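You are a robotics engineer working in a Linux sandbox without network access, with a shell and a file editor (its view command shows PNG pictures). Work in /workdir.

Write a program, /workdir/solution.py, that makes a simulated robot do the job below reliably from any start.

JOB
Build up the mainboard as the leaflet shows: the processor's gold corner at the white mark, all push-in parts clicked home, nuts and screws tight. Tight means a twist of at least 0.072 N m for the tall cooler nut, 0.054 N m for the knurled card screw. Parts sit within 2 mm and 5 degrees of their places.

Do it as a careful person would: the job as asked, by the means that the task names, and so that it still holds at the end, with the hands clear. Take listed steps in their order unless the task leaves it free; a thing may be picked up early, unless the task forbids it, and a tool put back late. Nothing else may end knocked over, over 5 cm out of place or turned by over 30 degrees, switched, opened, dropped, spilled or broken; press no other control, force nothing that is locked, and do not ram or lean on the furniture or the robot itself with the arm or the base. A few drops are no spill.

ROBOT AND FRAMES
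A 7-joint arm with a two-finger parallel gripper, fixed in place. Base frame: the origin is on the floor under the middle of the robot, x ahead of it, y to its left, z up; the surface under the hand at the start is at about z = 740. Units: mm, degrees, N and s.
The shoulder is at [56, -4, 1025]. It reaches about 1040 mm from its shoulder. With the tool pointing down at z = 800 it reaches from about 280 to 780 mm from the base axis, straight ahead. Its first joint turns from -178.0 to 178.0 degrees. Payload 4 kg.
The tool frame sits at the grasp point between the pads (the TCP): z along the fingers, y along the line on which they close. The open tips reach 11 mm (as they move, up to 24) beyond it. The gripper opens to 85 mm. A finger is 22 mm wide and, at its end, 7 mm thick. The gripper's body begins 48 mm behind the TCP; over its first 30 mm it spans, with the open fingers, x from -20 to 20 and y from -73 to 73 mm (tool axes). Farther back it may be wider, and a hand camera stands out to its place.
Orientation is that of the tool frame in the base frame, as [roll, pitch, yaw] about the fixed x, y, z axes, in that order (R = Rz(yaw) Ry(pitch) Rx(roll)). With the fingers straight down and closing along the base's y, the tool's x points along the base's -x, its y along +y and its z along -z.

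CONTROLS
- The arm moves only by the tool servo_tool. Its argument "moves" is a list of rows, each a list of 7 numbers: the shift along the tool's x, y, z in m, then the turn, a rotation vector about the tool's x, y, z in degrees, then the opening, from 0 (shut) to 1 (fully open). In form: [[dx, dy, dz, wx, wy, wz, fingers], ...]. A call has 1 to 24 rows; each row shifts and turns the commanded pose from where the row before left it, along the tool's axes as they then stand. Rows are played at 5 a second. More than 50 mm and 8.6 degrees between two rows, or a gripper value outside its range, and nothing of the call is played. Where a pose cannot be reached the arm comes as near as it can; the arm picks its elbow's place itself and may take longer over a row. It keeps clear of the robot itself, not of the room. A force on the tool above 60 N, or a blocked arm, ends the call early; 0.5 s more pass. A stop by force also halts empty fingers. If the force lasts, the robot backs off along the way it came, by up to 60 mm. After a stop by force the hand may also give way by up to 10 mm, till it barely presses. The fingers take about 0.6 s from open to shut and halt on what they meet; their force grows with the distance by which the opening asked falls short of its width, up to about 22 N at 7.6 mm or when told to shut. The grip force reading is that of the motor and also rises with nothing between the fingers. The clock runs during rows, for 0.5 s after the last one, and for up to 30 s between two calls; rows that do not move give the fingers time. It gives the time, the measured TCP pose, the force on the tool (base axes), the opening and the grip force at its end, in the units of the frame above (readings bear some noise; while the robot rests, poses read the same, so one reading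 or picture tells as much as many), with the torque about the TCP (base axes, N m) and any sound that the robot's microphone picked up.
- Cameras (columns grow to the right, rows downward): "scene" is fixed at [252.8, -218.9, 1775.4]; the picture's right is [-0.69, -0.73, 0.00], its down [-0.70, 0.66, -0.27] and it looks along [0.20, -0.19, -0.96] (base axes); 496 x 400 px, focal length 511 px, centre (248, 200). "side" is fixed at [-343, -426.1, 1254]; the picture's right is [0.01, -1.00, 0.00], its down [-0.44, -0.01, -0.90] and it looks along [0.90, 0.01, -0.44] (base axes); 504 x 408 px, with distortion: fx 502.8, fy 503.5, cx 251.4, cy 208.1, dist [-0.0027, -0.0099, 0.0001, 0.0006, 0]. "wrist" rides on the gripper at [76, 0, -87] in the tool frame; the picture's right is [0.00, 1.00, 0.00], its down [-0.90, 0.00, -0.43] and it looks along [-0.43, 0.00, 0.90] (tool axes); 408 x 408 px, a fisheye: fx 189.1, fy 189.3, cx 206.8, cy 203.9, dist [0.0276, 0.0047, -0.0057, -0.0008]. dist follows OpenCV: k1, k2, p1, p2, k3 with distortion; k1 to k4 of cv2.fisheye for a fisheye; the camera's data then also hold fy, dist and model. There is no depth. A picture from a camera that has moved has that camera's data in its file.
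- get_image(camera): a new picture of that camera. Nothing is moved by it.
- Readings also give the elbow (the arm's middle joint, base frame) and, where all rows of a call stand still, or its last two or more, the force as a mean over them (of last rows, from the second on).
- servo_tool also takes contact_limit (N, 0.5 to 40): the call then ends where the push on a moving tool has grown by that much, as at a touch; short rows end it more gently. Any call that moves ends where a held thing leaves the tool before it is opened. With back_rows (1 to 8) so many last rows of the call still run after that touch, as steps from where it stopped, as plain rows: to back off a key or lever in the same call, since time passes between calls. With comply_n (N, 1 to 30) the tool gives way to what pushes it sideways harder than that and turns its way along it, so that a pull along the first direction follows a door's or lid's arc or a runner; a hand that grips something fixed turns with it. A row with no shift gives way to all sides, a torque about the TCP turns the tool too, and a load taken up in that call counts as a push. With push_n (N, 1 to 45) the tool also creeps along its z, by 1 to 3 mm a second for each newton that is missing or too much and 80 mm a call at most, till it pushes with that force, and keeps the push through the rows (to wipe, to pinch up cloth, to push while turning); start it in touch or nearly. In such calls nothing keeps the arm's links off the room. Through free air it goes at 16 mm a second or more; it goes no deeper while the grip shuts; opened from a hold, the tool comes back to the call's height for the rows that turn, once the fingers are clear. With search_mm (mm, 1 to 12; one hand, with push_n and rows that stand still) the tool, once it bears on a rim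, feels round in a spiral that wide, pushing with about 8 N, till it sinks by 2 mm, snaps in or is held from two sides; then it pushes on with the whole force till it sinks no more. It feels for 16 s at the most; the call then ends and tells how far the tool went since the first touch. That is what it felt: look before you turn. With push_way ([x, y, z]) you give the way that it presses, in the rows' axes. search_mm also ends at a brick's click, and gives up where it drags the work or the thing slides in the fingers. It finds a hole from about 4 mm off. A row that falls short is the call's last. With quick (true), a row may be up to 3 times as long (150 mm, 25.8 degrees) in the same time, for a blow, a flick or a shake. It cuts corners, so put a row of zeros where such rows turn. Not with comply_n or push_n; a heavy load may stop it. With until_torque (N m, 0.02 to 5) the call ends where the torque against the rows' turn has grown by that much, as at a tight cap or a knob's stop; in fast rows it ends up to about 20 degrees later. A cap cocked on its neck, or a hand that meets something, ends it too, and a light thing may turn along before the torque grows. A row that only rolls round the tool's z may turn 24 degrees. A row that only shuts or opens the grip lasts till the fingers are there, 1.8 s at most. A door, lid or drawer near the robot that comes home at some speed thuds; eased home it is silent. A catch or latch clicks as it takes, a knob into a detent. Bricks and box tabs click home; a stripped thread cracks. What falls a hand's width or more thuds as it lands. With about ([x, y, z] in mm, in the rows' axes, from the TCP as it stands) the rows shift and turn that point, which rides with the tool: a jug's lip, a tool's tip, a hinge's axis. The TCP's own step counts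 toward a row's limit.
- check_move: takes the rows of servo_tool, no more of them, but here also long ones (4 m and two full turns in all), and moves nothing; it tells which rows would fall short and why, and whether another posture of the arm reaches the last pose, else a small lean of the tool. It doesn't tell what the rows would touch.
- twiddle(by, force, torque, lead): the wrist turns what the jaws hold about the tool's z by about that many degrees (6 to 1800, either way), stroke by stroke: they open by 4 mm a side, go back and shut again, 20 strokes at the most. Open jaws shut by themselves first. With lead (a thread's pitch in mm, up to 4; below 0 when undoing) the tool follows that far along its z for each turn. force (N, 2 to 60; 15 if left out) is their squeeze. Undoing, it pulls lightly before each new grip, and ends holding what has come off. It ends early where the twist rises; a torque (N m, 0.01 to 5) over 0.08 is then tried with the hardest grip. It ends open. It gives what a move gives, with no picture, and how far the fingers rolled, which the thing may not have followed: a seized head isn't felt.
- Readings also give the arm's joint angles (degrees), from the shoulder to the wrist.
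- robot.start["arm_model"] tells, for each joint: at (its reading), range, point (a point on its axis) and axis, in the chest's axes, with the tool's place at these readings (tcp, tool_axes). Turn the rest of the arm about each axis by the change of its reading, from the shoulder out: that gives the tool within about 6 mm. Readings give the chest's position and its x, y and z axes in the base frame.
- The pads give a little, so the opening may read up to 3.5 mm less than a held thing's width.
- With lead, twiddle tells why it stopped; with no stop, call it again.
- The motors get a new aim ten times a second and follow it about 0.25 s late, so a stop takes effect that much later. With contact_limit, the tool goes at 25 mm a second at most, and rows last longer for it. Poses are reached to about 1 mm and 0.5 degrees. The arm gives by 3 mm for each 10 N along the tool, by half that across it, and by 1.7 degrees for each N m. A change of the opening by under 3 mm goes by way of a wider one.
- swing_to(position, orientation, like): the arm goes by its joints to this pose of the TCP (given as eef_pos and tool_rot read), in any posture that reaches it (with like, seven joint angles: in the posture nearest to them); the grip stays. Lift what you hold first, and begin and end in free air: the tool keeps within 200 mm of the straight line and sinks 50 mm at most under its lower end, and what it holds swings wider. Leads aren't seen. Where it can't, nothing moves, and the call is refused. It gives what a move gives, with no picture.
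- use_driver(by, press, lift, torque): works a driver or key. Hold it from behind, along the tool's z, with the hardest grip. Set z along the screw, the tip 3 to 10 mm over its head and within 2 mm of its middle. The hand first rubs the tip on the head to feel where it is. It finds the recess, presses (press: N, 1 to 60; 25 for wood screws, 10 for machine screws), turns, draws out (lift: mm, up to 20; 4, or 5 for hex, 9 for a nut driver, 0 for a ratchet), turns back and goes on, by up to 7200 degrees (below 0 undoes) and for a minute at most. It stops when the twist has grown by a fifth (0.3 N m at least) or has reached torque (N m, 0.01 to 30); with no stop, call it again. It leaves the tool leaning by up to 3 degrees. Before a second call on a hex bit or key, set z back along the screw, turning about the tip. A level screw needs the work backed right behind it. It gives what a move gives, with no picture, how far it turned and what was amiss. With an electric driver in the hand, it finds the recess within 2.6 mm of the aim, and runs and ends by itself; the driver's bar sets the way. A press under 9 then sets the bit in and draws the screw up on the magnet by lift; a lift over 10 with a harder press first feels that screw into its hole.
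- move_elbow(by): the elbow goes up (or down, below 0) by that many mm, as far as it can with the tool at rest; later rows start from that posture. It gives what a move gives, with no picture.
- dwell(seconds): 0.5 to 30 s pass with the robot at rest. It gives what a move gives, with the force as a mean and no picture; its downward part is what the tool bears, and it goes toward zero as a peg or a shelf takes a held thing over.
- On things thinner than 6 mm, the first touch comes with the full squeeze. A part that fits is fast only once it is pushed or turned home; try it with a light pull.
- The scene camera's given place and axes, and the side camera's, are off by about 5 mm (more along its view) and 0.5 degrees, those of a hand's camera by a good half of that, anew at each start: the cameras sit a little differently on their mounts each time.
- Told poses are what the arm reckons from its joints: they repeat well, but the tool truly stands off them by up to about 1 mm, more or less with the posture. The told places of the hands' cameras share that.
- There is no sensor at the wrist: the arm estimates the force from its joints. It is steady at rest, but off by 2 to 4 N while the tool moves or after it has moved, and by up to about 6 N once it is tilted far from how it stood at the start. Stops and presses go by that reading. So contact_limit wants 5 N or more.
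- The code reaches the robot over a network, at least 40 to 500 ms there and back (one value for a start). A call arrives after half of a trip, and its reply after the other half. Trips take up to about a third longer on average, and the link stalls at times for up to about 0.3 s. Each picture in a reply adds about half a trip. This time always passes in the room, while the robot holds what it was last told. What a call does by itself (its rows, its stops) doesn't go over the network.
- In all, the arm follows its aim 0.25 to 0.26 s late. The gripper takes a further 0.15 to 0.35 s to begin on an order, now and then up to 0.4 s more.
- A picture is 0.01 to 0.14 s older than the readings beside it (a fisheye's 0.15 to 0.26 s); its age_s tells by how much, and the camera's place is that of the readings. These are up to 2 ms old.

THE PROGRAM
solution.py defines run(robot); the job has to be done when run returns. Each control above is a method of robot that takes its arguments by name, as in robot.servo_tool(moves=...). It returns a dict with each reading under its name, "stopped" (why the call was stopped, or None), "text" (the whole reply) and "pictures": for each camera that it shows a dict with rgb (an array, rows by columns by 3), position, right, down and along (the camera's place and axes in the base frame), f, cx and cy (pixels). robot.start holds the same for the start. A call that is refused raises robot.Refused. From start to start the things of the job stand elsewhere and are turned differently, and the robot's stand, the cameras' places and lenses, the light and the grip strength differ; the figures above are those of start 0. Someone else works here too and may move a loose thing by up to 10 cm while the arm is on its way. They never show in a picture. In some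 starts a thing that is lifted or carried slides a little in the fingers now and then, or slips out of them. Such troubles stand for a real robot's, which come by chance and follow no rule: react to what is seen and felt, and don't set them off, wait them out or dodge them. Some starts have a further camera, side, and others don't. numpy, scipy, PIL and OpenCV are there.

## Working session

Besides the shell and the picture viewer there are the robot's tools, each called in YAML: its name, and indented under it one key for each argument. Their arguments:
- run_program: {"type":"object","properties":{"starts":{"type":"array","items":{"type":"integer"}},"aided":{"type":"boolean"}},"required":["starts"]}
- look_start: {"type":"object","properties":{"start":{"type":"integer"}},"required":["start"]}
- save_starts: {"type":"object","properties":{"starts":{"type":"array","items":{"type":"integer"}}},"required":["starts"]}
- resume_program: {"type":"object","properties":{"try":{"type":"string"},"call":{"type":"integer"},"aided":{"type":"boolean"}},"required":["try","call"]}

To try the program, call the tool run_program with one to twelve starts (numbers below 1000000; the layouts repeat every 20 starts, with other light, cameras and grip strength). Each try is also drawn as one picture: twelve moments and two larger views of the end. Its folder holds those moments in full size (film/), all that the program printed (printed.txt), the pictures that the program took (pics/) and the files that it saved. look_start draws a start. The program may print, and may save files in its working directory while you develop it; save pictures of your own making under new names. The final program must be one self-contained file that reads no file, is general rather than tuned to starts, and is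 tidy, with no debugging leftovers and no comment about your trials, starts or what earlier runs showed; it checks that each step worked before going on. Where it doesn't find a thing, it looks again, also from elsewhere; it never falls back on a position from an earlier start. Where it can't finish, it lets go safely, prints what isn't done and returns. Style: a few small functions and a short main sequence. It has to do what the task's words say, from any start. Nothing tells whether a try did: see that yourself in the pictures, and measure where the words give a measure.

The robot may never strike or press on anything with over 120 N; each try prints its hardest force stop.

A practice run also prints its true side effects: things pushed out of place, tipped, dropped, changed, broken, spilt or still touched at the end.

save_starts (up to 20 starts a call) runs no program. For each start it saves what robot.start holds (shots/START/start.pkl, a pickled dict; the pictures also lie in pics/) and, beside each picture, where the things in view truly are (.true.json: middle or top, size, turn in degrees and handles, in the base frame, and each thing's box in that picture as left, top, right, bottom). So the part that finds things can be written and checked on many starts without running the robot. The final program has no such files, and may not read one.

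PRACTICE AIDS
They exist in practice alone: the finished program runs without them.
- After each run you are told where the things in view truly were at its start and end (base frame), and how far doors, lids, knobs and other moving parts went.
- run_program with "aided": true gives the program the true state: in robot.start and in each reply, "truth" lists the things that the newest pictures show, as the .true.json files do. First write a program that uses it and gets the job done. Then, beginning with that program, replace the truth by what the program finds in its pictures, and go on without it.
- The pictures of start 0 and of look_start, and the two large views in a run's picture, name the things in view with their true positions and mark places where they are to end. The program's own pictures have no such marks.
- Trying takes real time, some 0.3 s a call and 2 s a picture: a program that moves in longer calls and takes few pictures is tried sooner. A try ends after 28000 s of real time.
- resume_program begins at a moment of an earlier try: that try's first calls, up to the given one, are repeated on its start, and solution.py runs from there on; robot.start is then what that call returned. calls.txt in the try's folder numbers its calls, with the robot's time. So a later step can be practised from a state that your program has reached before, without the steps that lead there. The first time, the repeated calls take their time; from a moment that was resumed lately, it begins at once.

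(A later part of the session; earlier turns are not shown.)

View /workdir/w/t2.png

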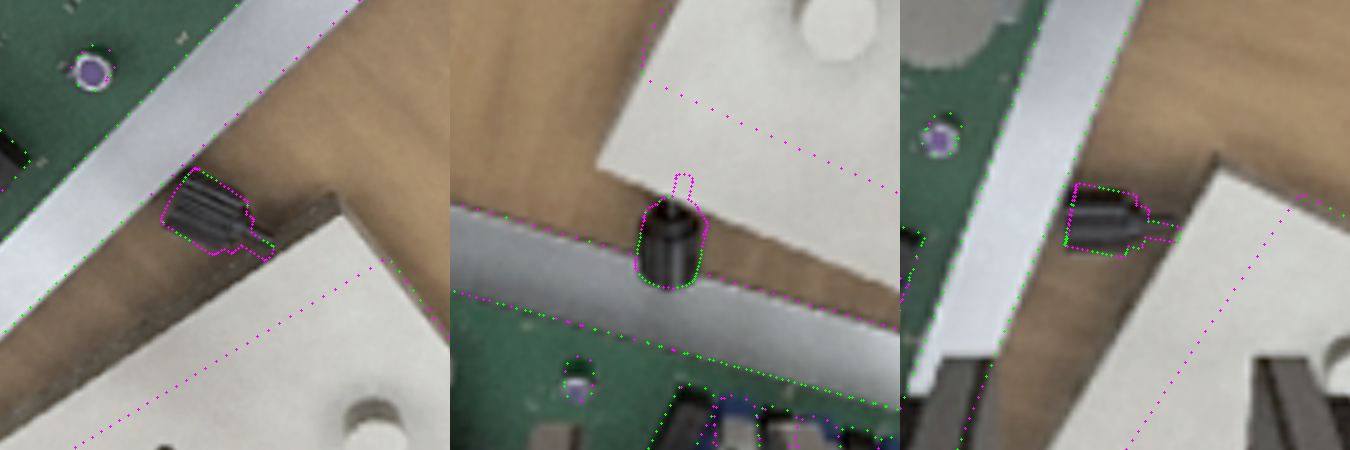

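View /workdir/runs/023_start147/film.png

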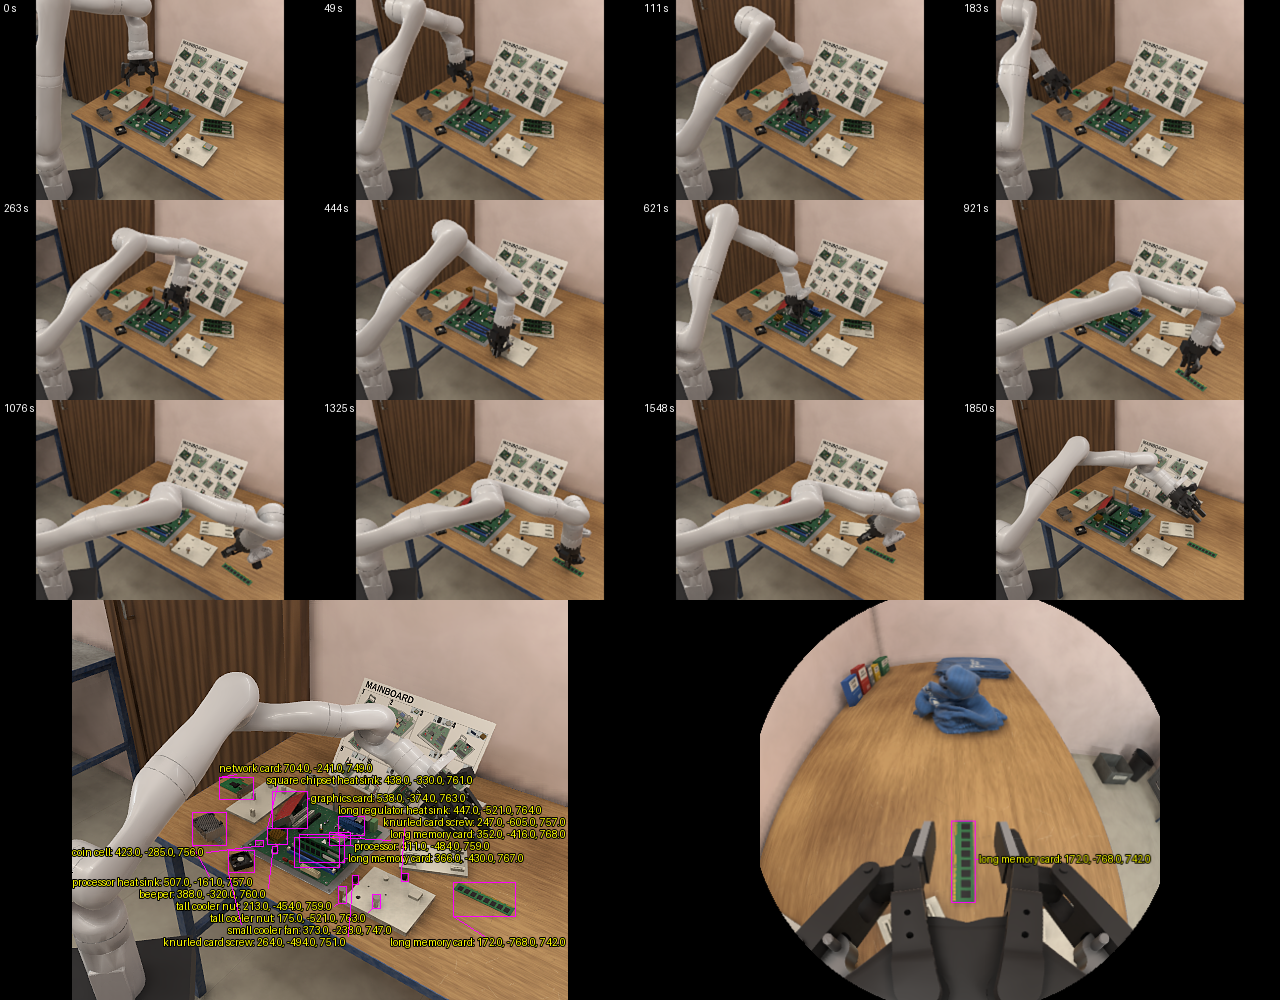

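```bash
cd /workdir; wc -l src/*.py; cat src/h_act.py
```

```text
   250 src/a_geometry.py
   132 src/b_shapes.py
   183 src/b_with_kinds.py
   326 src/c_vision.py
   146 src/d_arm.py
   189 src/e_world.py
   306 src/f_find.py
   271 src/g_plan.py
   316 src/h_act.py
  2119 total
# ---------------------------------------------------------------- moving the parts

def let_go(world, access):
    arm = world.arm
    arm.grip(access.opening)
    arm.held = None
    arm.glide(pose(-access.way) @ arm.aim)


def set_aside(world, reason):
    """Carries the held part to a free place, to be let go and looked at there."""
    world.travel(clearing(world))
    raise Trouble(f'the {world.arm.held[0].name} {reason}')


def close_on(world, part, pick, tool):
    """Brings the open fingers to the tool pose and shuts them on the part; on a thin one, with their tips pressed down."""
    arm, grasp = world.arm, pick.grasp
    lacking = 4.7 - contact(part.shape, grasp.tool @ pose(tip(grasp.width) * Z))[2] + 0.5 * min(len(part.missed), 2)
    part.missed += (grasp,)
    arm.glide(pose(-pick.way) @ tool)
    arm.correct()
    idle = arm.force
    if arm.glide(tool, contact_limit=9) or norm(arm.force - idle) < 4 and arm.glide(tool, contact_limit=9):
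        arm.correct()
    if norm((arm.tcp - tool)[:3, 3]) < 3.5:
        if part.kind.thin and lacking > 0.3:
            arm.grip(min(grasp.width + 3.5, pick.opening))
            arm.glide(tool @ pose(min(lacking, 3) * Z))
        arm.grip(0)
    flipped = part.kind.thin and arm.width < 5.5
    if arm.empty() or abs(arm.width - grasp.width) > (3 if grasp in part.kind.grasps else 10) and not flipped:
        let_go(world, pick)
        raise Trouble(f'the hand missed the {part.name}')
    off = inv(arm.tcp) @ part.pose @ grasp.tool
    arm.held, part.state = (part, pose(off[:3, 3] * (X + Z), turn_of(off) * Y) @ inv(grasp.tool)), 'loose'


def lift(arm):
    """Raises the hand a little, rocking it gently where it is caught; tells whether it came free."""
    top = arm.aim[2, 3] + 25
    for attempt in range(12):
        if arm.glide(pose((top - arm.aim[2, 3]) * Z) @ arm.aim, contact_limit=15) or not arm.reply['stopped']:
            return True
        side = carry(spin(Z, 90 * attempt), X)
        arm.glide(nudged(arm.aim, 4 * side, 6 * np.cross(Z, side)), contact_limit=15)
    return False


def pick_up(world, part, pick, wary):
    """Grasps and lifts the part; declines if a last look shows that it lies otherwise than planned."""
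    arm = world.arm
    arm.opening = pick.opening
    world.travel(arm.within_reach(pose(30 * Z - pick.way) @ pick.tool))
    if not confirm(world, part, [world.snap()]) and wary:
        raise Trouble(f'the {part.name} is not where it was')
    bed_down(world, part)
    if gap_between(part.shape, part.pose, pick.frame) > 3:
        return False
    change = part.pose @ inv(pick.frame)
    close_on(world, part, pick, change @ pick.tool)
    for tool in pick.out:
        arm.glide(change @ tool, contact_limit=20)
    if not lift(arm):
        raise Trouble(f'the {part.name} is caught')
    if not arm.empty():
        part.missed = part.sought = ()
        if arm.width < pick.grasp.width - 10:
            set_aside(world, 'turned in the fingers')
    return True


def look_at_held(world, view):
    """Measures how the part sits in the fingers; tells how far it has slid or swung there."""
    arm, tcp, (part, in_hand) = world.arm, world.arm.tcp, world.arm.held
    if arm.empty():
        raise Trouble(f'the {part.name} is no longer in the hand')
    part.pose, pads, tries = tcp @ in_hand, pose((tip(arm.width) - 5) * Z), []
    sideways, outward, pivot = (4, 0.5, 0.5) if np.ptp(carry(in_hand, part.shape.hull)[:, 2]) < 7 else (1.5, 4, 8)
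    slips = [pose(*rng.normal(size=(2, 3)) * ((4, 0, outward), (0, pivot, 0))) for _ in range(10)]
    swings = [pads @ spin(Y, angle) @ inv(pads) for angle in range(-48, 49, 6) if pivot > 1 and part.shape.radius > 30]
    for attempt, slip in enumerate([np.eye(4)] * 2 + slips + swings):
        slack = (sideways, 0.3, outward, 0.5, pivot, 0.5) if attempt else (0.6, 0.3, 0.45, 0.5, pivot / 5, 0.5)
        seen = part.at(tcp @ slip @ in_hand)
        match = fit(seen, [view], world.others(part), slack, (8, 4, 2, 1.5), tcp[:3, :3])
        slide = gap_between(part.shape, seen.pose, part.pose)
        tries.append((match - min(slide, 10) / 200, slide, seen.pose))
        if match > (0.23 if swings else 0.2) and slide < 2:
            break
    match, slide, frame = max(tries, key=lambda tried: tried[0])
    if match < 0.19:
        if 'card' in part.name and tries[0][0] < 0.1:
            set_aside(world, 'was not seen as it should hang')
        return 0
    part.pose, arm.held = frame, (part, inv(tcp) @ frame)
    return slide


def choose_anew(world, seat):
    """Where the held part can go next, as it now sits in the fingers."""
    part, in_hand = world.arm.held
    put = Planner(world, part, seat).destination([(0, Grasp(inv(in_hand), world.arm.width, 0))])
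    return put or set_aside(world, 'hung askew in the hand')


def bring_over(world, put, seat):
    """Carries the part to just over where it goes, choosing anew if it has slid; gives the access as it is now seen."""
    arm, part = world.arm, world.arm.held[0]
    for remaining in (3, 2, 1, 0):
        height, setback = (part.kind.depths[0], part.kind.setback) if put.seat else (4, 0)
        world.travel(arm.within_reach(pose((height + 20) * Z) @ put.frame @ pose(-setback * X) @ inv(arm.held[1])))
        view = world.snap()
        if look_at_held(world, view) < 2.5 or not remaining:
            break
        put = choose_anew(world, seat)
    anchor = world.board if put.seat else world.furniture['tray']
    seen = anchor.at(anchor.pose)
    if norm(anchor.centre() - part.centre()) < anchor.shape.radius:
        fit(seen, [view], world.others(anchor), (1, 1, 0.3, 0.05, 0.05, 0.3), (2.5, 1.5))
    put.tool = seen.pose @ inv(anchor.pose) @ put.frame @ inv(arm.held[1])
    arm.glide(pose((height + 3) * Z) @ put.tool, contact_limit=8)
    arm.correct()
    return put


def set_down(world, part, put):
    arm = world.arm
    arm.glide(pose(0.3 * Z) @ put.tool, contact_limit=6)
    part.pose, part.views = arm.tcp @ arm.held[1], ()
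    let_go(world, put)
    if not confirm(world, part, world.look_closely(part)):
        raise Trouble(f'the {part.name} did not stay where it was put')


def insert(world, part, put):
    """Feels the held part into its seat and pushes it home; tells whether it went in, and lifts it out again if not."""
    arm, kind = world.arm, part.kind

    def entered():
        off = (arm.tcp - put.tool)[:3, 3]
        lowest, widest = (-1.3, 2.5) if kind.twist else (-8, 8)
        return arm.latched or lowest < off[2] < kind.depths[1] and norm(off[:2]) < widest

    arm.latched, idle = False, arm.force
    arm.glide(pose(-6 * Z) @ put.tool, contact_limit=6)
    if not arm.latched and (kind.click or kind.twist or not entered()):
        arm.push(kind.click or 8, search_mm=4)
    if kind.click and entered() and not arm.latched:
        arm.push(max(kind.click, 20))
    inside = arm.latched if 0 < kind.click < 20 else entered()
    arm.ease(idle)
    if not inside:
        arm.glide(pose(20 * Z) @ arm.aim, contact_limit=15)
    return inside


def touch_down(world, tool):
    """Lowers the shut fingers from just over a tool pose till they touch something."""
    world.arm.opening = 0
    world.travel(pose(10 * Z) @ tool)
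    world.arm.correct()
    world.arm.glide(pose(-7 * Z) @ tool, contact_limit=6)


def press(world, part):
    """Presses a part home with the tips of the shut fingers."""
    arm, top = world.arm, part.pose @ pose((part.kind.middle, 0, part.shape.high[:2, 2].max()))
    for touch in Planner(world, part).touches(top, (90, 60, 120))[:1]:
        touch_down(world, touch.tool)
        for force in (15, 28, 42):
            if not arm.latched:
                arm.push(force)
        arm.glide(pose(20 * Z) @ arm.aim)


def drag(world, part, touch, path):
    """Draws a part that can't be grasped to a freer spot, with the shut fingers on its top."""
    arm = world.arm
    touch_down(world, touch.tool)
    start = arm.aim
    arm.glide(*[pose(shift * (X + Y)) @ start for shift in path[1:]], step=4, push_n=6, push_way=(-Z @ start[:3, :3]).tolist())
    arm.settle()
    part.pose, part.views = pose((arm.tcp - start)[:3, 3] * (X + Y)) @ part.pose, ()
    arm.glide(pose(20 * Z) @ arm.aim)


def tighten(world, part):
    """Turns a nut or screw till the twist rises well past what is asked for; tells whether it did."""
    arm = world.arm
    for _ in range(3):
        arm.read(arm.robot.twiddle(by=1300, force=15, torque=1.7 * part.kind.twist, lead=0.5))
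        arm.aim = arm.tcp
        if arm.reply['stopped']:
            return 'twist' in arm.reply['stopped']
    return False


def sits(world, part):
    """Whether close pictures show the part in its seat."""
    views, seen, board = world.look_closely(part), part.at(part.pose), world.board.at(world.board.pose)
    fit(board, views, world.others(world.board), (1, 1, 1, 0.1, 0.1, 0.2), (2.5, 1.5))
    match = fit(seen, views, world.others(part), (3, 3, 3, 3, 3, 4))
    off = inv(part.pose) @ world.board.pose @ inv(board.pose) @ seen.pose
    return match > 0.25 and abs(off[:3, 3]).max() < 1.8 and norm(turn_of(off)) < 4.5 and telltales(seen, views, world.others(part)) > 0.35


def is_home(world, part):
    """Whether a part that stands in its seat is home; one that has yet to click is pressed."""
    if part.kind.click and not world.arm.latched:
        press(world, part)
    return world.arm.latched if part.kind.click else sits(world, part)


def fasten(world, part, put, seat):
    """Makes a part fast that has entered its seat, and checks that it is."""
    part.pose, part.views = seat, ()
    tight = part.kind.twist and tighten(world, part)
    if part.kind.twist and not tight:
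        part.pose = world.arm.tcp @ world.arm.held[1]
    let_go(world, put)
    if not (tight if part.kind.twist else is_home(world, part)):
        raise Trouble(f'the {part.name} did not go home')
    part.state = 'seated'


def fell_into_seat(world, part, seat):
    """Whether a part that needs no turning has come to lie in its seat by itself, and is home there."""
    seen = part.pose
    goals = [goal for goal in Planner(world, part, seat).goals if gap_between(part.shape, seen, goal) < 3]
    if goals and not part.kind.twist and not part.missed:
        part.pose = goals[0]
        part.pose, part.state = (seat, 'seated') if is_home(world, part) else (seen, 'loose')
    return part.state == 'seated'


def deliver(world, part, put, seat):
    """Takes the held part into its seat, or to a rest if that was chosen or the part will not enter."""
    for remaining in (2, 1, 0, 0):
        put = bring_over(world, put, seat)
        if not put.seat:
            set_down(world, part, put)
            if remaining == 2:
                return
            raise Trouble(f'the {part.name} would not go in')
        if insert(world, part, put):
            return fasten(world, part, put, seat)
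        if not remaining:
            put, seat = choose_anew(world, None), None


def free_hand(world):
    """Lowers whatever the hand still holds till it touches, opens and rises."""
    arm, held = world.arm, world.arm.held
    arm.held = None
    arm.settle()
    if held:
        part, in_hand = held
        if not arm.empty():
            arm.glide(pose((world.level - carry(arm.tcp @ in_hand, part.shape.hull)[:, 2].min()) * Z) @ arm.aim, contact_limit=6)
        part.pose, part.views = arm.tcp @ in_hand, ()
        arm.grip(arm.width + 12)
    lift(arm)
    arm.glide(world.raised(arm.aim, 150))


def rescue(world, part):
    """Brings a part that lies awkwardly to a free place with any grasp at all, or draws it clear; if one fails, the other."""
    planner = Planner(world, part)
    pick = planner.makeshift()
    way = planner.way_out() if not pick or len(part.sought) in (3, 6, 9) else None
    if way:
        drag(world, part, *way)
    elif pick and pick_up(world, part, pick, False):
        set_aside(world, 'lay awkwardly')
    raise Trouble(f'the {part.name} could not be grasped where it lay')


def move(world, part, seat, waiting=()):
    """Moves the part into its seat, by way of rests where needed; with no seat, just out of the way of the waiting ones."""
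    mishaps, wary, world.arm.latched = 0, True, False
    for _ in range(30):
        blockers = []
        try:
            if mishaps and fell_into_seat(world, part, seat):
                return
            bed_down(world, part)
            pick, put = Planner(world, part, seat, waiting).plan()
            if not pick or len(part.missed) > 1 and mishaps % 2 == 0:
                rescue(world, part)
            blockers = pick.blockers + put.blockers + (shut_in(world, part, seat) if put.seat else [])
            if not blockers and pick_up(world, part, pick, wary):
                deliver(world, part, put, seat)
                if seat is None or part.state == 'seated':
                    return
                wary = True
        except Trouble as trouble:
            mishaps, wary = mishaps + 1, False
            if mishaps > 12:
                raise
            print(f'{trouble}; looking again')
            free_hand(world)
            find_again(world, part)
        if blockers:
            move(world, blockers[0], None, (*waiting, part))
    raise Trouble(f'the {part.name} could not be brought to its place')


def run(robot):
    world = World(robot)
    try:
        look_round(world)
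        for part, (x, y, z, yaw) in zip(world.parts, [seat for kind in PARTS for seat in kind.seats]):
            move(world, part, world.board.pose @ pose((x, y, z), yaw * Z))
    except Exception as trouble:
        print(f'Stopped: {trouble}. Not done:', ', '.join(part.name for part in world.parts if part.state != 'seated'))
    free_hand(world)
```

```bash
cd /workdir; cat src/f_find.py
```

```text
# ---------------------------------------------------------------- finding the things

SEARCH_ORDER = [('graphics card',), ('network card',), ('processor sink',), ('fan',), ('regulator sink',), ('chipset sink',),
                ('memory card',), ('processor',), ('nut', 'screw', 'beeper', 'coin cell')]
SURE, DOUBTFUL = 0.06, 0.025
DOTS = {'beeper': (14.5, 2.5, 15), 'fan': (14, 7.6, 65)}


def resting(shape, turn, level):
    """The shape turned that way, with its lowest point at that level."""
    return pose((level - carry(pose(turn=turn), shape.hull)[:, 2].min()) * Z, turn)


def homes(world, kind):
    name, places = kind.homes
    return [world.furniture[name].pose @ pose(place) for place in places]


def send_home(world):
    """Puts the untouched parts onto their places on the tray and the rack."""
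    for kind in PARTS:
        for part, home in zip([part for part in world.parts if part.kind is kind], homes(world, kind)):
            if part.state == 'home':
                part.pose = home


def refit(thing, views, others, reaches):
    """Fits a thing that rests on something; a flat one stays flat."""
    tilt = 4 if 'card' in thing.name or abs(thing.pose[2, 2]) < 0.999 else 0.3
    return fit(thing, views, others, (3, 3, 3 if thing.kind.seats else 0.1, tilt, tilt, 4), reaches)


def turned_over(shape, frame, freely):
    """The pose itself and those that fill about the same space: turned about the thing's z or, if freely, about any axis."""
    middle, half, bottom = pose(shape.middle[0]), shape.half[0], shape.corners[0]
    frames = [frame @ middle @ turn @ inv(middle) for turn in CUBE_TURNS
              if (freely or turn[2, 2] > 0.9) and np.allclose(abs(turn[:3, :3]) @ half, half, 0.6)]
    return [pose((carry(frame, bottom).min(0) - carry(other, bottom).min(0)) * Z) @ other for other in frames]


def variants(kind, frame, others, askew):
    """The ways in which a thing could lie about where a pose has it."""
    shape = kind.shape
    if not shape.rod.all():
        return turned_over(shape, frame, bool(kind.seats))
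    centre = carry(frame, shape.centre)
    grounds = centre[2] + 500 - cast(others, centre + 500 * Z, unit(np.array([X, Y, -X, -Y]) * 6 - 500 * Z))[0]
    stances = [spin(Z, yaw) @ resting(shape, turn, ground) for ground in {grounds.min().round(), grounds.max().round()}
               for turn in kind.stances for yaw in range(0, 360, 90 if turn is ON_BACK else 360)]
    aslant = [frame, frame @ pose(2 * shape.centre, ON_HEAD)] if askew else []
    return aslant + [pose((centre - carry(stance, shape.centre)) * (X + Y)) @ stance for stance in stances]


def candidates(world, kind, finder, others, askew, known):
    """The poses of a thing that suit the colours best, at a few places and round those that are known."""
    shape, table, small = kind.shape, world.table, kind.shape.rod.all()
    spots = carry(table.pose, rng.uniform((*table.shape.low[0, :2], 2), (520, 350, 45), (100000, 3)))
    stride, tilt = 2 + shape.radius / 6, 20 * askew
    rise = 30 if askew else 12 * bool(kind.seats)
    freedom = np.array([stride, stride, rise / 4, tilt, tilt, np.degrees(stride / shape.radius)])
    guesses = finder.guesses(spots, [resting(shape, turn, world.level) for turn in kind.stances], rise)
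    places = [*finder.climb(guesses, freedom, 10 + tilt // 2, 15 if small else 4)]
    places += [pose(rng.normal(0, 10, 3) * (X + Y)) @ frame for frame in known * 8 if small and askew]
    poses = np.array([variant for place in places for variant in variants(kind, place, others, askew)])
    for share in np.linspace(0, 1, 8):
        poses = finder.improved(poses, freedom * ((1, 1, 0.3 * askew, 0.5, 0.5, 2) if small else 0.4), share)
    return list(finder.distinct(poses, 60 if small else 16, 5 if small else 16))


def colours_at(points, normals, views, others, reach):
    """For each view near enough to show details, the colours at groups of points and how squarely it sees each group."""
    for view in views:
        rays = view.eye - points[:, 0]
        shown = norm(rays, axis=1) < np.minimum(view.render(others)[0][view.index(points[:, 0])] + 3, reach)
        yield sample(view.image, view.project(points)), shown * np.maximum((unit(rays) * normals).sum(1) - 0.35, 0)


def dot_votes(frame, radius, contrast, views, others):
    """How many more of the views show a light dot of that radius in the middle of a dark face than show a plain face."""
    rings = [carry(spin(Z, angle), (share * radius, 0, 0)) for share in (0.28, 0.72, 1.52) for angle in range(0, 360, 30)]
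    votes = 0
    for colours, weight in colours_at(carry(frame, [rings]), frame[:3, 2], views, others, 350):
        grey = colours[0].mean(1)
        votes += (weight[0] > 0.1) * np.sign(grey[:24].max() - np.median(grey[24:]) - contrast)
    return votes


def gold_lead(frame, views, others):
    """From -1 to 1, how much yellower the processor's gold corner looks than the yellowest of the other three."""
    spots = [[carry(spin(Z, angle), (x, y, 4.8)) for x in (-13, -11.5) for y in (-13, -11.5)] for angle in range(0, 360, 90)]
    yellow = sum(weight * (colours @ (1, 0, -1) / (colours.sum(2) + 60)).mean(1)
                 for colours, weight in colours_at(carry(frame, spots), frame[:3, 2], views, others, 350))
    return (yellow[0] - yellow[1:].max()) / (np.ptp(yellow) + 0.01)


def fin_score(sink, views, others):
    """From -1 to 1, whether a heat sink is striped just where its fins should be: over its base, one after another along x."""
    points, normals = sink.shape.skin()[:2]
    inner = (abs(points - sink.shape.middle[0]) < sink.shape.half[0] - 2.5 + 2.6 * abs(normals)).all(1)
    points, normals = points[inner], normals[inner]
    ribbed, gain, total = (points[:, 2] > 6) & (normals[:, 0] == 0), 0, 1e-9
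    crosses = carry(sink.pose, points[:, None] + 1.55 * np.array([0 * X, X, Y, Z, -X, -Y, -Z]))
    for colours, weight in colours_at(crosses, normals @ sink.pose[:3, :3].T, views, others, 260):
        grey = colours.sum(2)
        stripes = abs(2 * grey[:, :1] - grey[:, 1:4] - grey[:, 4:]) / (4 * grey.mean(1, keepdims=True) + 60) * (normals == 0)
        gain += weight @ (ribbed * (2 * stripes[:, 0] - 0.05) - stripes.max(1))
        total += weight @ (stripes.max(1) + 0.025)
    return gain / total


def telltales(thing, views, others):
    """From 0 to 1, whether the details that tell a thing's sides apart are seen where they belong."""
    if thing.name in DOTS:
        height, radius, contrast = DOTS[thing.name]
        top, bottom = (dot_votes(thing.pose @ end, radius, contrast, views, others) for end in (pose(height * Z), pose(turn=ON_HEAD)))
        return 1 if top > 0 else 0.4 if top == 0 and bottom <= 0 else 0.15
    if thing.name == 'processor':
        return np.exp(gold_lead(thing.pose, views, others) - 0.7)
    return np.exp(fin_score(thing, views, others) - 0.5) if 'sink' in thing.name else 1


def plausible(thing, views, others, obstacles):
    """From 0 to 1, whether the thing could rest as it is and shows the right side."""
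    room = obstacles.room(thing, enough=10)
    loose = room / min(thing.shape.radius / 4, 6 if room > 0 else 3.5)
    twin = any(other.kind is thing.kind and norm(other.centre() - thing.centre()) < 6 for other in others)
    return (1 - 0.3 * (thing.pose[2, 2] < 0.9)) / (1 + loose ** 2) * telltales(thing, views, others) * (1 - 0.99 * twin)


def likely(part, point):
    """From 0 to 1: a lost part is seldom far from where it was lost, or, if small, where it has been sought in vain."""
    if part.state != 'lost' or not part.sought:
        return 1
    return 0.6 ** (max(part.tries(point) - 2, 0) * (part.shape.radius < 30)) / (1 + (norm((part.sought[0] - point)[:2]) / 250) ** 2)


def placings(world, things, views, others):
    """Things of one kind in many poses, each marked for how well it suits colours and edges and could rest there."""
    kind, known = things[0].kind, [thing.pose for thing in things if thing.pose is not None]
    finder, obstacles = Finder(kind.shape, views, others), Obstacles(others)
    at_home = [home for home in homes(world, kind) if all(norm((home - other.pose)[:3, 3]) > 5 for other in others)]
    askew, small = 'card' in kind.name or any(thing.state == 'lost' for thing in things), kind.shape.rod.all()

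    def placed(frame):
        tried = things[0].at(frame)
        tried.views = sorted(views, key=lambda view: norm(view.eye - tried.centre()) + 500 * (not view.shows(tried.centre())))[:4]
        match = refit(tried, tried.views, others, (3, 1.5) if small else (8, 4, 2, 1.5))
        tried.pose = unrolled(kind.shape, tried.pose)
        (gain,), (cover,) = finder.rate(tried.pose[None])
        odds = plausible(tried, views, others, obstacles) * likely(things[0], tried.centre())
        for home in at_home:
            if norm((tried.pose - home)[:3, 3] * (1, 1, 0.5)) < 3 and tried.pose[2, 2] > 0.99:
                odds, tried.pose[2, 3] = 1.5, home[2, 3]
        tried.mark = match ** 2 * odds * max(gain + 0.8 * cover, 0.01 * cover) / kind.shape.skin()[3]
        return tried

    found = [placed(frame) for frame in at_home + known + candidates(world, kind, finder, others, askew, known)]
    if not small:
        found += map(placed, turned_over(kind.shape, max(found, key=lambda tried: tried.mark).pose, bool(kind.seats)))
    for rank in (3, 2, 1, 0, 0) * 4 * int(askew and not small):
        near = sorted(found, key=lambda tried: -tried.mark)[rank % len(found)].pose
        found.append(placed(finder.shaken(near[None], np.array([4, 4, 4, 8, 8, 5]))[0, 1 + len(found) % 2]))
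    if kind.seats and kind.shape.radius > 35:
        best = max(found, key=lambda tried: tried.mark)
        sunk = -obstacles.room(best)
        found += [placed(best.pose @ pose(slide * X)) for slide in (-31, -15.6, 15.6, 31)]
        found += map(placed, turned_over(kind.shape, pose(sunk * Z) @ best.pose, True) if sunk > 2.5 else [])
    return found


def search(world, things, views):
    """Shares the best poses out among things that look alike, no two at one place."""
    others, found = world.others(*things), []
    for name in dict.fromkeys(thing.name for thing in things):
        found += placings(world, [thing for thing in things if thing.name == name], views, others)
    found.sort(key=lambda tried: -tried.mark)
    marks, best = np.zeros((len(things), len(found))), {}
    for tried in reversed(found):
        place = next(n for n, first in enumerate(found) if norm(first.centre() - tried.centre()) < 14 + 0.3 * tried.shape.radius)
        for n in np.flatnonzero([thing.kind is tried.kind for thing in things]):
            marks[n, place], best[n, place] = np.sqrt(tried.mark * tried.shape.skin()[3]) + 1, tried
    for n, place in zip(*linear_sum_assignment(marks, maximize=True)):
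        tried = best.get((n, place), things[n])
        things[n].pose, things[n].views, things[n].mark = tried.pose, tried.views, tried.mark


def make_sure(world, group, views):
    """Looks closely at each of these things and searches again while any is in doubt; gives the views with the new ones."""
    seen = []
    for _ in range(4):
        unseen = [part for part in group if part.kind.seats and all(norm(part.centre() - point) > 30 for point in seen)]
        doubtful = group if unseen else [part for part in group if part.mark < SURE]
        for part in sorted(unseen, key=lambda part: world.bearing(part.centre())):
            views, seen = views + world.look_closely(part), [*seen, part.centre()]
        if doubtful:
            search(world, doubtful, views)
    return views


def find_furniture(world, views):
    rack = world.furniture['rack']
    for thing in list(world.furniture.values()) * 2:
        search(world, [thing], views)
    rack.shape, rack.pose = RACK, rack.pose @ spin(Z, 180 * (rack.pose[:3, 0] @ world.board.pose[:3, 0] < 0))
    send_home(world)


def take_stock(world, views, wanted=SEARCH_ORDER):
    """Finds those of the wanted parts that lie loose."""
    groups = [[part for part in world.parts if part.name in names and part.state in ('loose', 'lost')] for names in wanted]
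    for group in filter(None, groups):
        search(world, group, views)
    for group in groups:
        views = make_sure(world, group, views)


def tidy_up(views):
    for view in views:
        view.forget()


def look_round(world):
    """Finds the board, the table and all things on it."""
    views = [find_board(world), *survey(world)]
    calibrate(world, views[1:11])
    measure_table(world, views[:11])
    world.gain = white_balance(views[:11], [world.board, world.table])
    for view in views:
        view.correct(world.mount, world.gain)
    find_furniture(world, views)
    take_stock(world, views)
    world.first_views, world.first_places = views[1:], [part.at(part.pose) for part in world.parts]
    tidy_up(views + [view for part in world.parts for view in part.views])


def look_for_changes(world, lost):
    """Takes the first pictures of the work place again, and notes what is new in them other than by known moves."""
    moved, views = [], []
    for old, part in zip(world.first_places, world.parts):
        moved += [old] if part is lost else [old, part] if gap_between(part.shape, old.pose, part.pose) > 2 else []
    for earlier in world.first_views:
        world.travel(earlier.hand.pose)
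        views.append(world.snap())
        views[-1].compare(earlier, world.others(lost), moved)
    return views


def find_again(world, part):
    """Looks for a part where it last was, then wherever the work place has changed, and at last anywhere."""
    point, part.state, world.arm.opening = part.centre(), 'lost', OPEN
    enough = np.clip(0.5 * part.mark, DOUBTFUL / 2, SURE) if part.views and part.tries(point) < 2 else SURE
    part.sought += (point,)
    views = world.look_closely(part)
    for thing in world.furniture.values():
        if norm(thing.centre() - point) < thing.shape.radius:
            refit(thing, views, world.others(thing), (8, 4, 2, 1.5))
    send_home(world)
    search(world, [part], views)
    if part.mark < enough or norm(part.centre() - point) > 20:
        views += look_for_changes(world, part)
        search(world, [part], views)
        views = make_sure(world, [part], views)
        if part.mark < DOUBTFUL / 2:
            for view in views:
                view.news[:] = 0
            take_stock(world, views, [names for names in SEARCH_ORDER if part.name in names])
    part.state = 'loose'
    tidy_up(views)


def bed_down(world, part):
    """Lets a part sink and tip a little from where it was seen, till it rests on what is under it."""
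    part.pose, centre, slack = unrolled(part.shape, part.pose), part.centre(), 4 if part.shape.radius < 30 else 1.2
    size, eye = int(part.shape.radius + 2), centre + 3000 * Z
    rays = unit(np.c_[np.mgrid[-size:size + 1, -size:size + 1].reshape(2, -1).T, np.full((2 * size + 1) ** 2, -3000)])
    ground = np.float32(3000 + cast(world.others(part), eye, rays)[0] * rays[:, 2]).reshape(2 * size + 1, -1)
    ground = cv2.erode(ground, np.ones((3, 3), np.uint8))
    seen, best = carry(part.pose, part.shape.cloud) - centre, np.zeros(3)
    for scatter in np.geomspace(8, 0.2, 6) * (slack > 2):
        turns = best + np.r_[[0 * Z], rng.normal(0, scatter, (60, 3)) * (X + Y)]
        points = seen @ Rotation.from_rotvec(-turns, degrees=True).as_matrix()
        rises = ground[tuple(np.int32(points[..., :2] + size + 0.5).T)].T - points[..., 2]
        rises = np.where(rises < slack + 2, rises, world.level - centre[2] - points[..., 2]).max(1)
        pick = (rises + 0.01 * norm(turns, axis=1) + 99 * (norm(points - seen, axis=2).max(1) > slack)).argmin()
        best, rise = turns[pick], rises[pick]
    if -slack < rise < 0.75 * slack:
        part.pose = pose(centre + rise * Z, best) @ pose(-centre) @ part.pose


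def confirm(world, part, views):
    """Fits the part, or what it stands on, anew with these pictures; tells whether they show it there."""
    fitted = world.furniture[part.kind.homes[0]] if part.state == 'home' else part
    before, every = fitted.pose, [*views, *fitted.views]
    refit(fitted, every[:len(views) + 2], world.others(fitted), (2.5, 1.5) if fitted.views else (8, 4, 2, 1.5))
    send_home(world)
    others = world.others(part)
    match = fit(part.at(part.pose), views, others, (1, 1, 0.3, 0.3, 0.3, 0.5), (1.5,))
    if part.name in ('processor', 'chipset sink') and fitted is part:
        part.pose = max(turned_over(part.shape, part.pose, False), key=lambda frame: telltales(part.at(frame), every, others))
    rooms = [Obstacles(others).room(part.at(frame), enough=0) for frame in (before, part.pose)]
    sunk = fitted is part and rooms[1] < rooms[0] - 5
    if match < (0.17 if fitted is part else 0.1) or sunk or telltales(part, every, others) < 0.35:
        fitted.pose = before
        return False
    fitted.views = fitted.views or views
    return True
```

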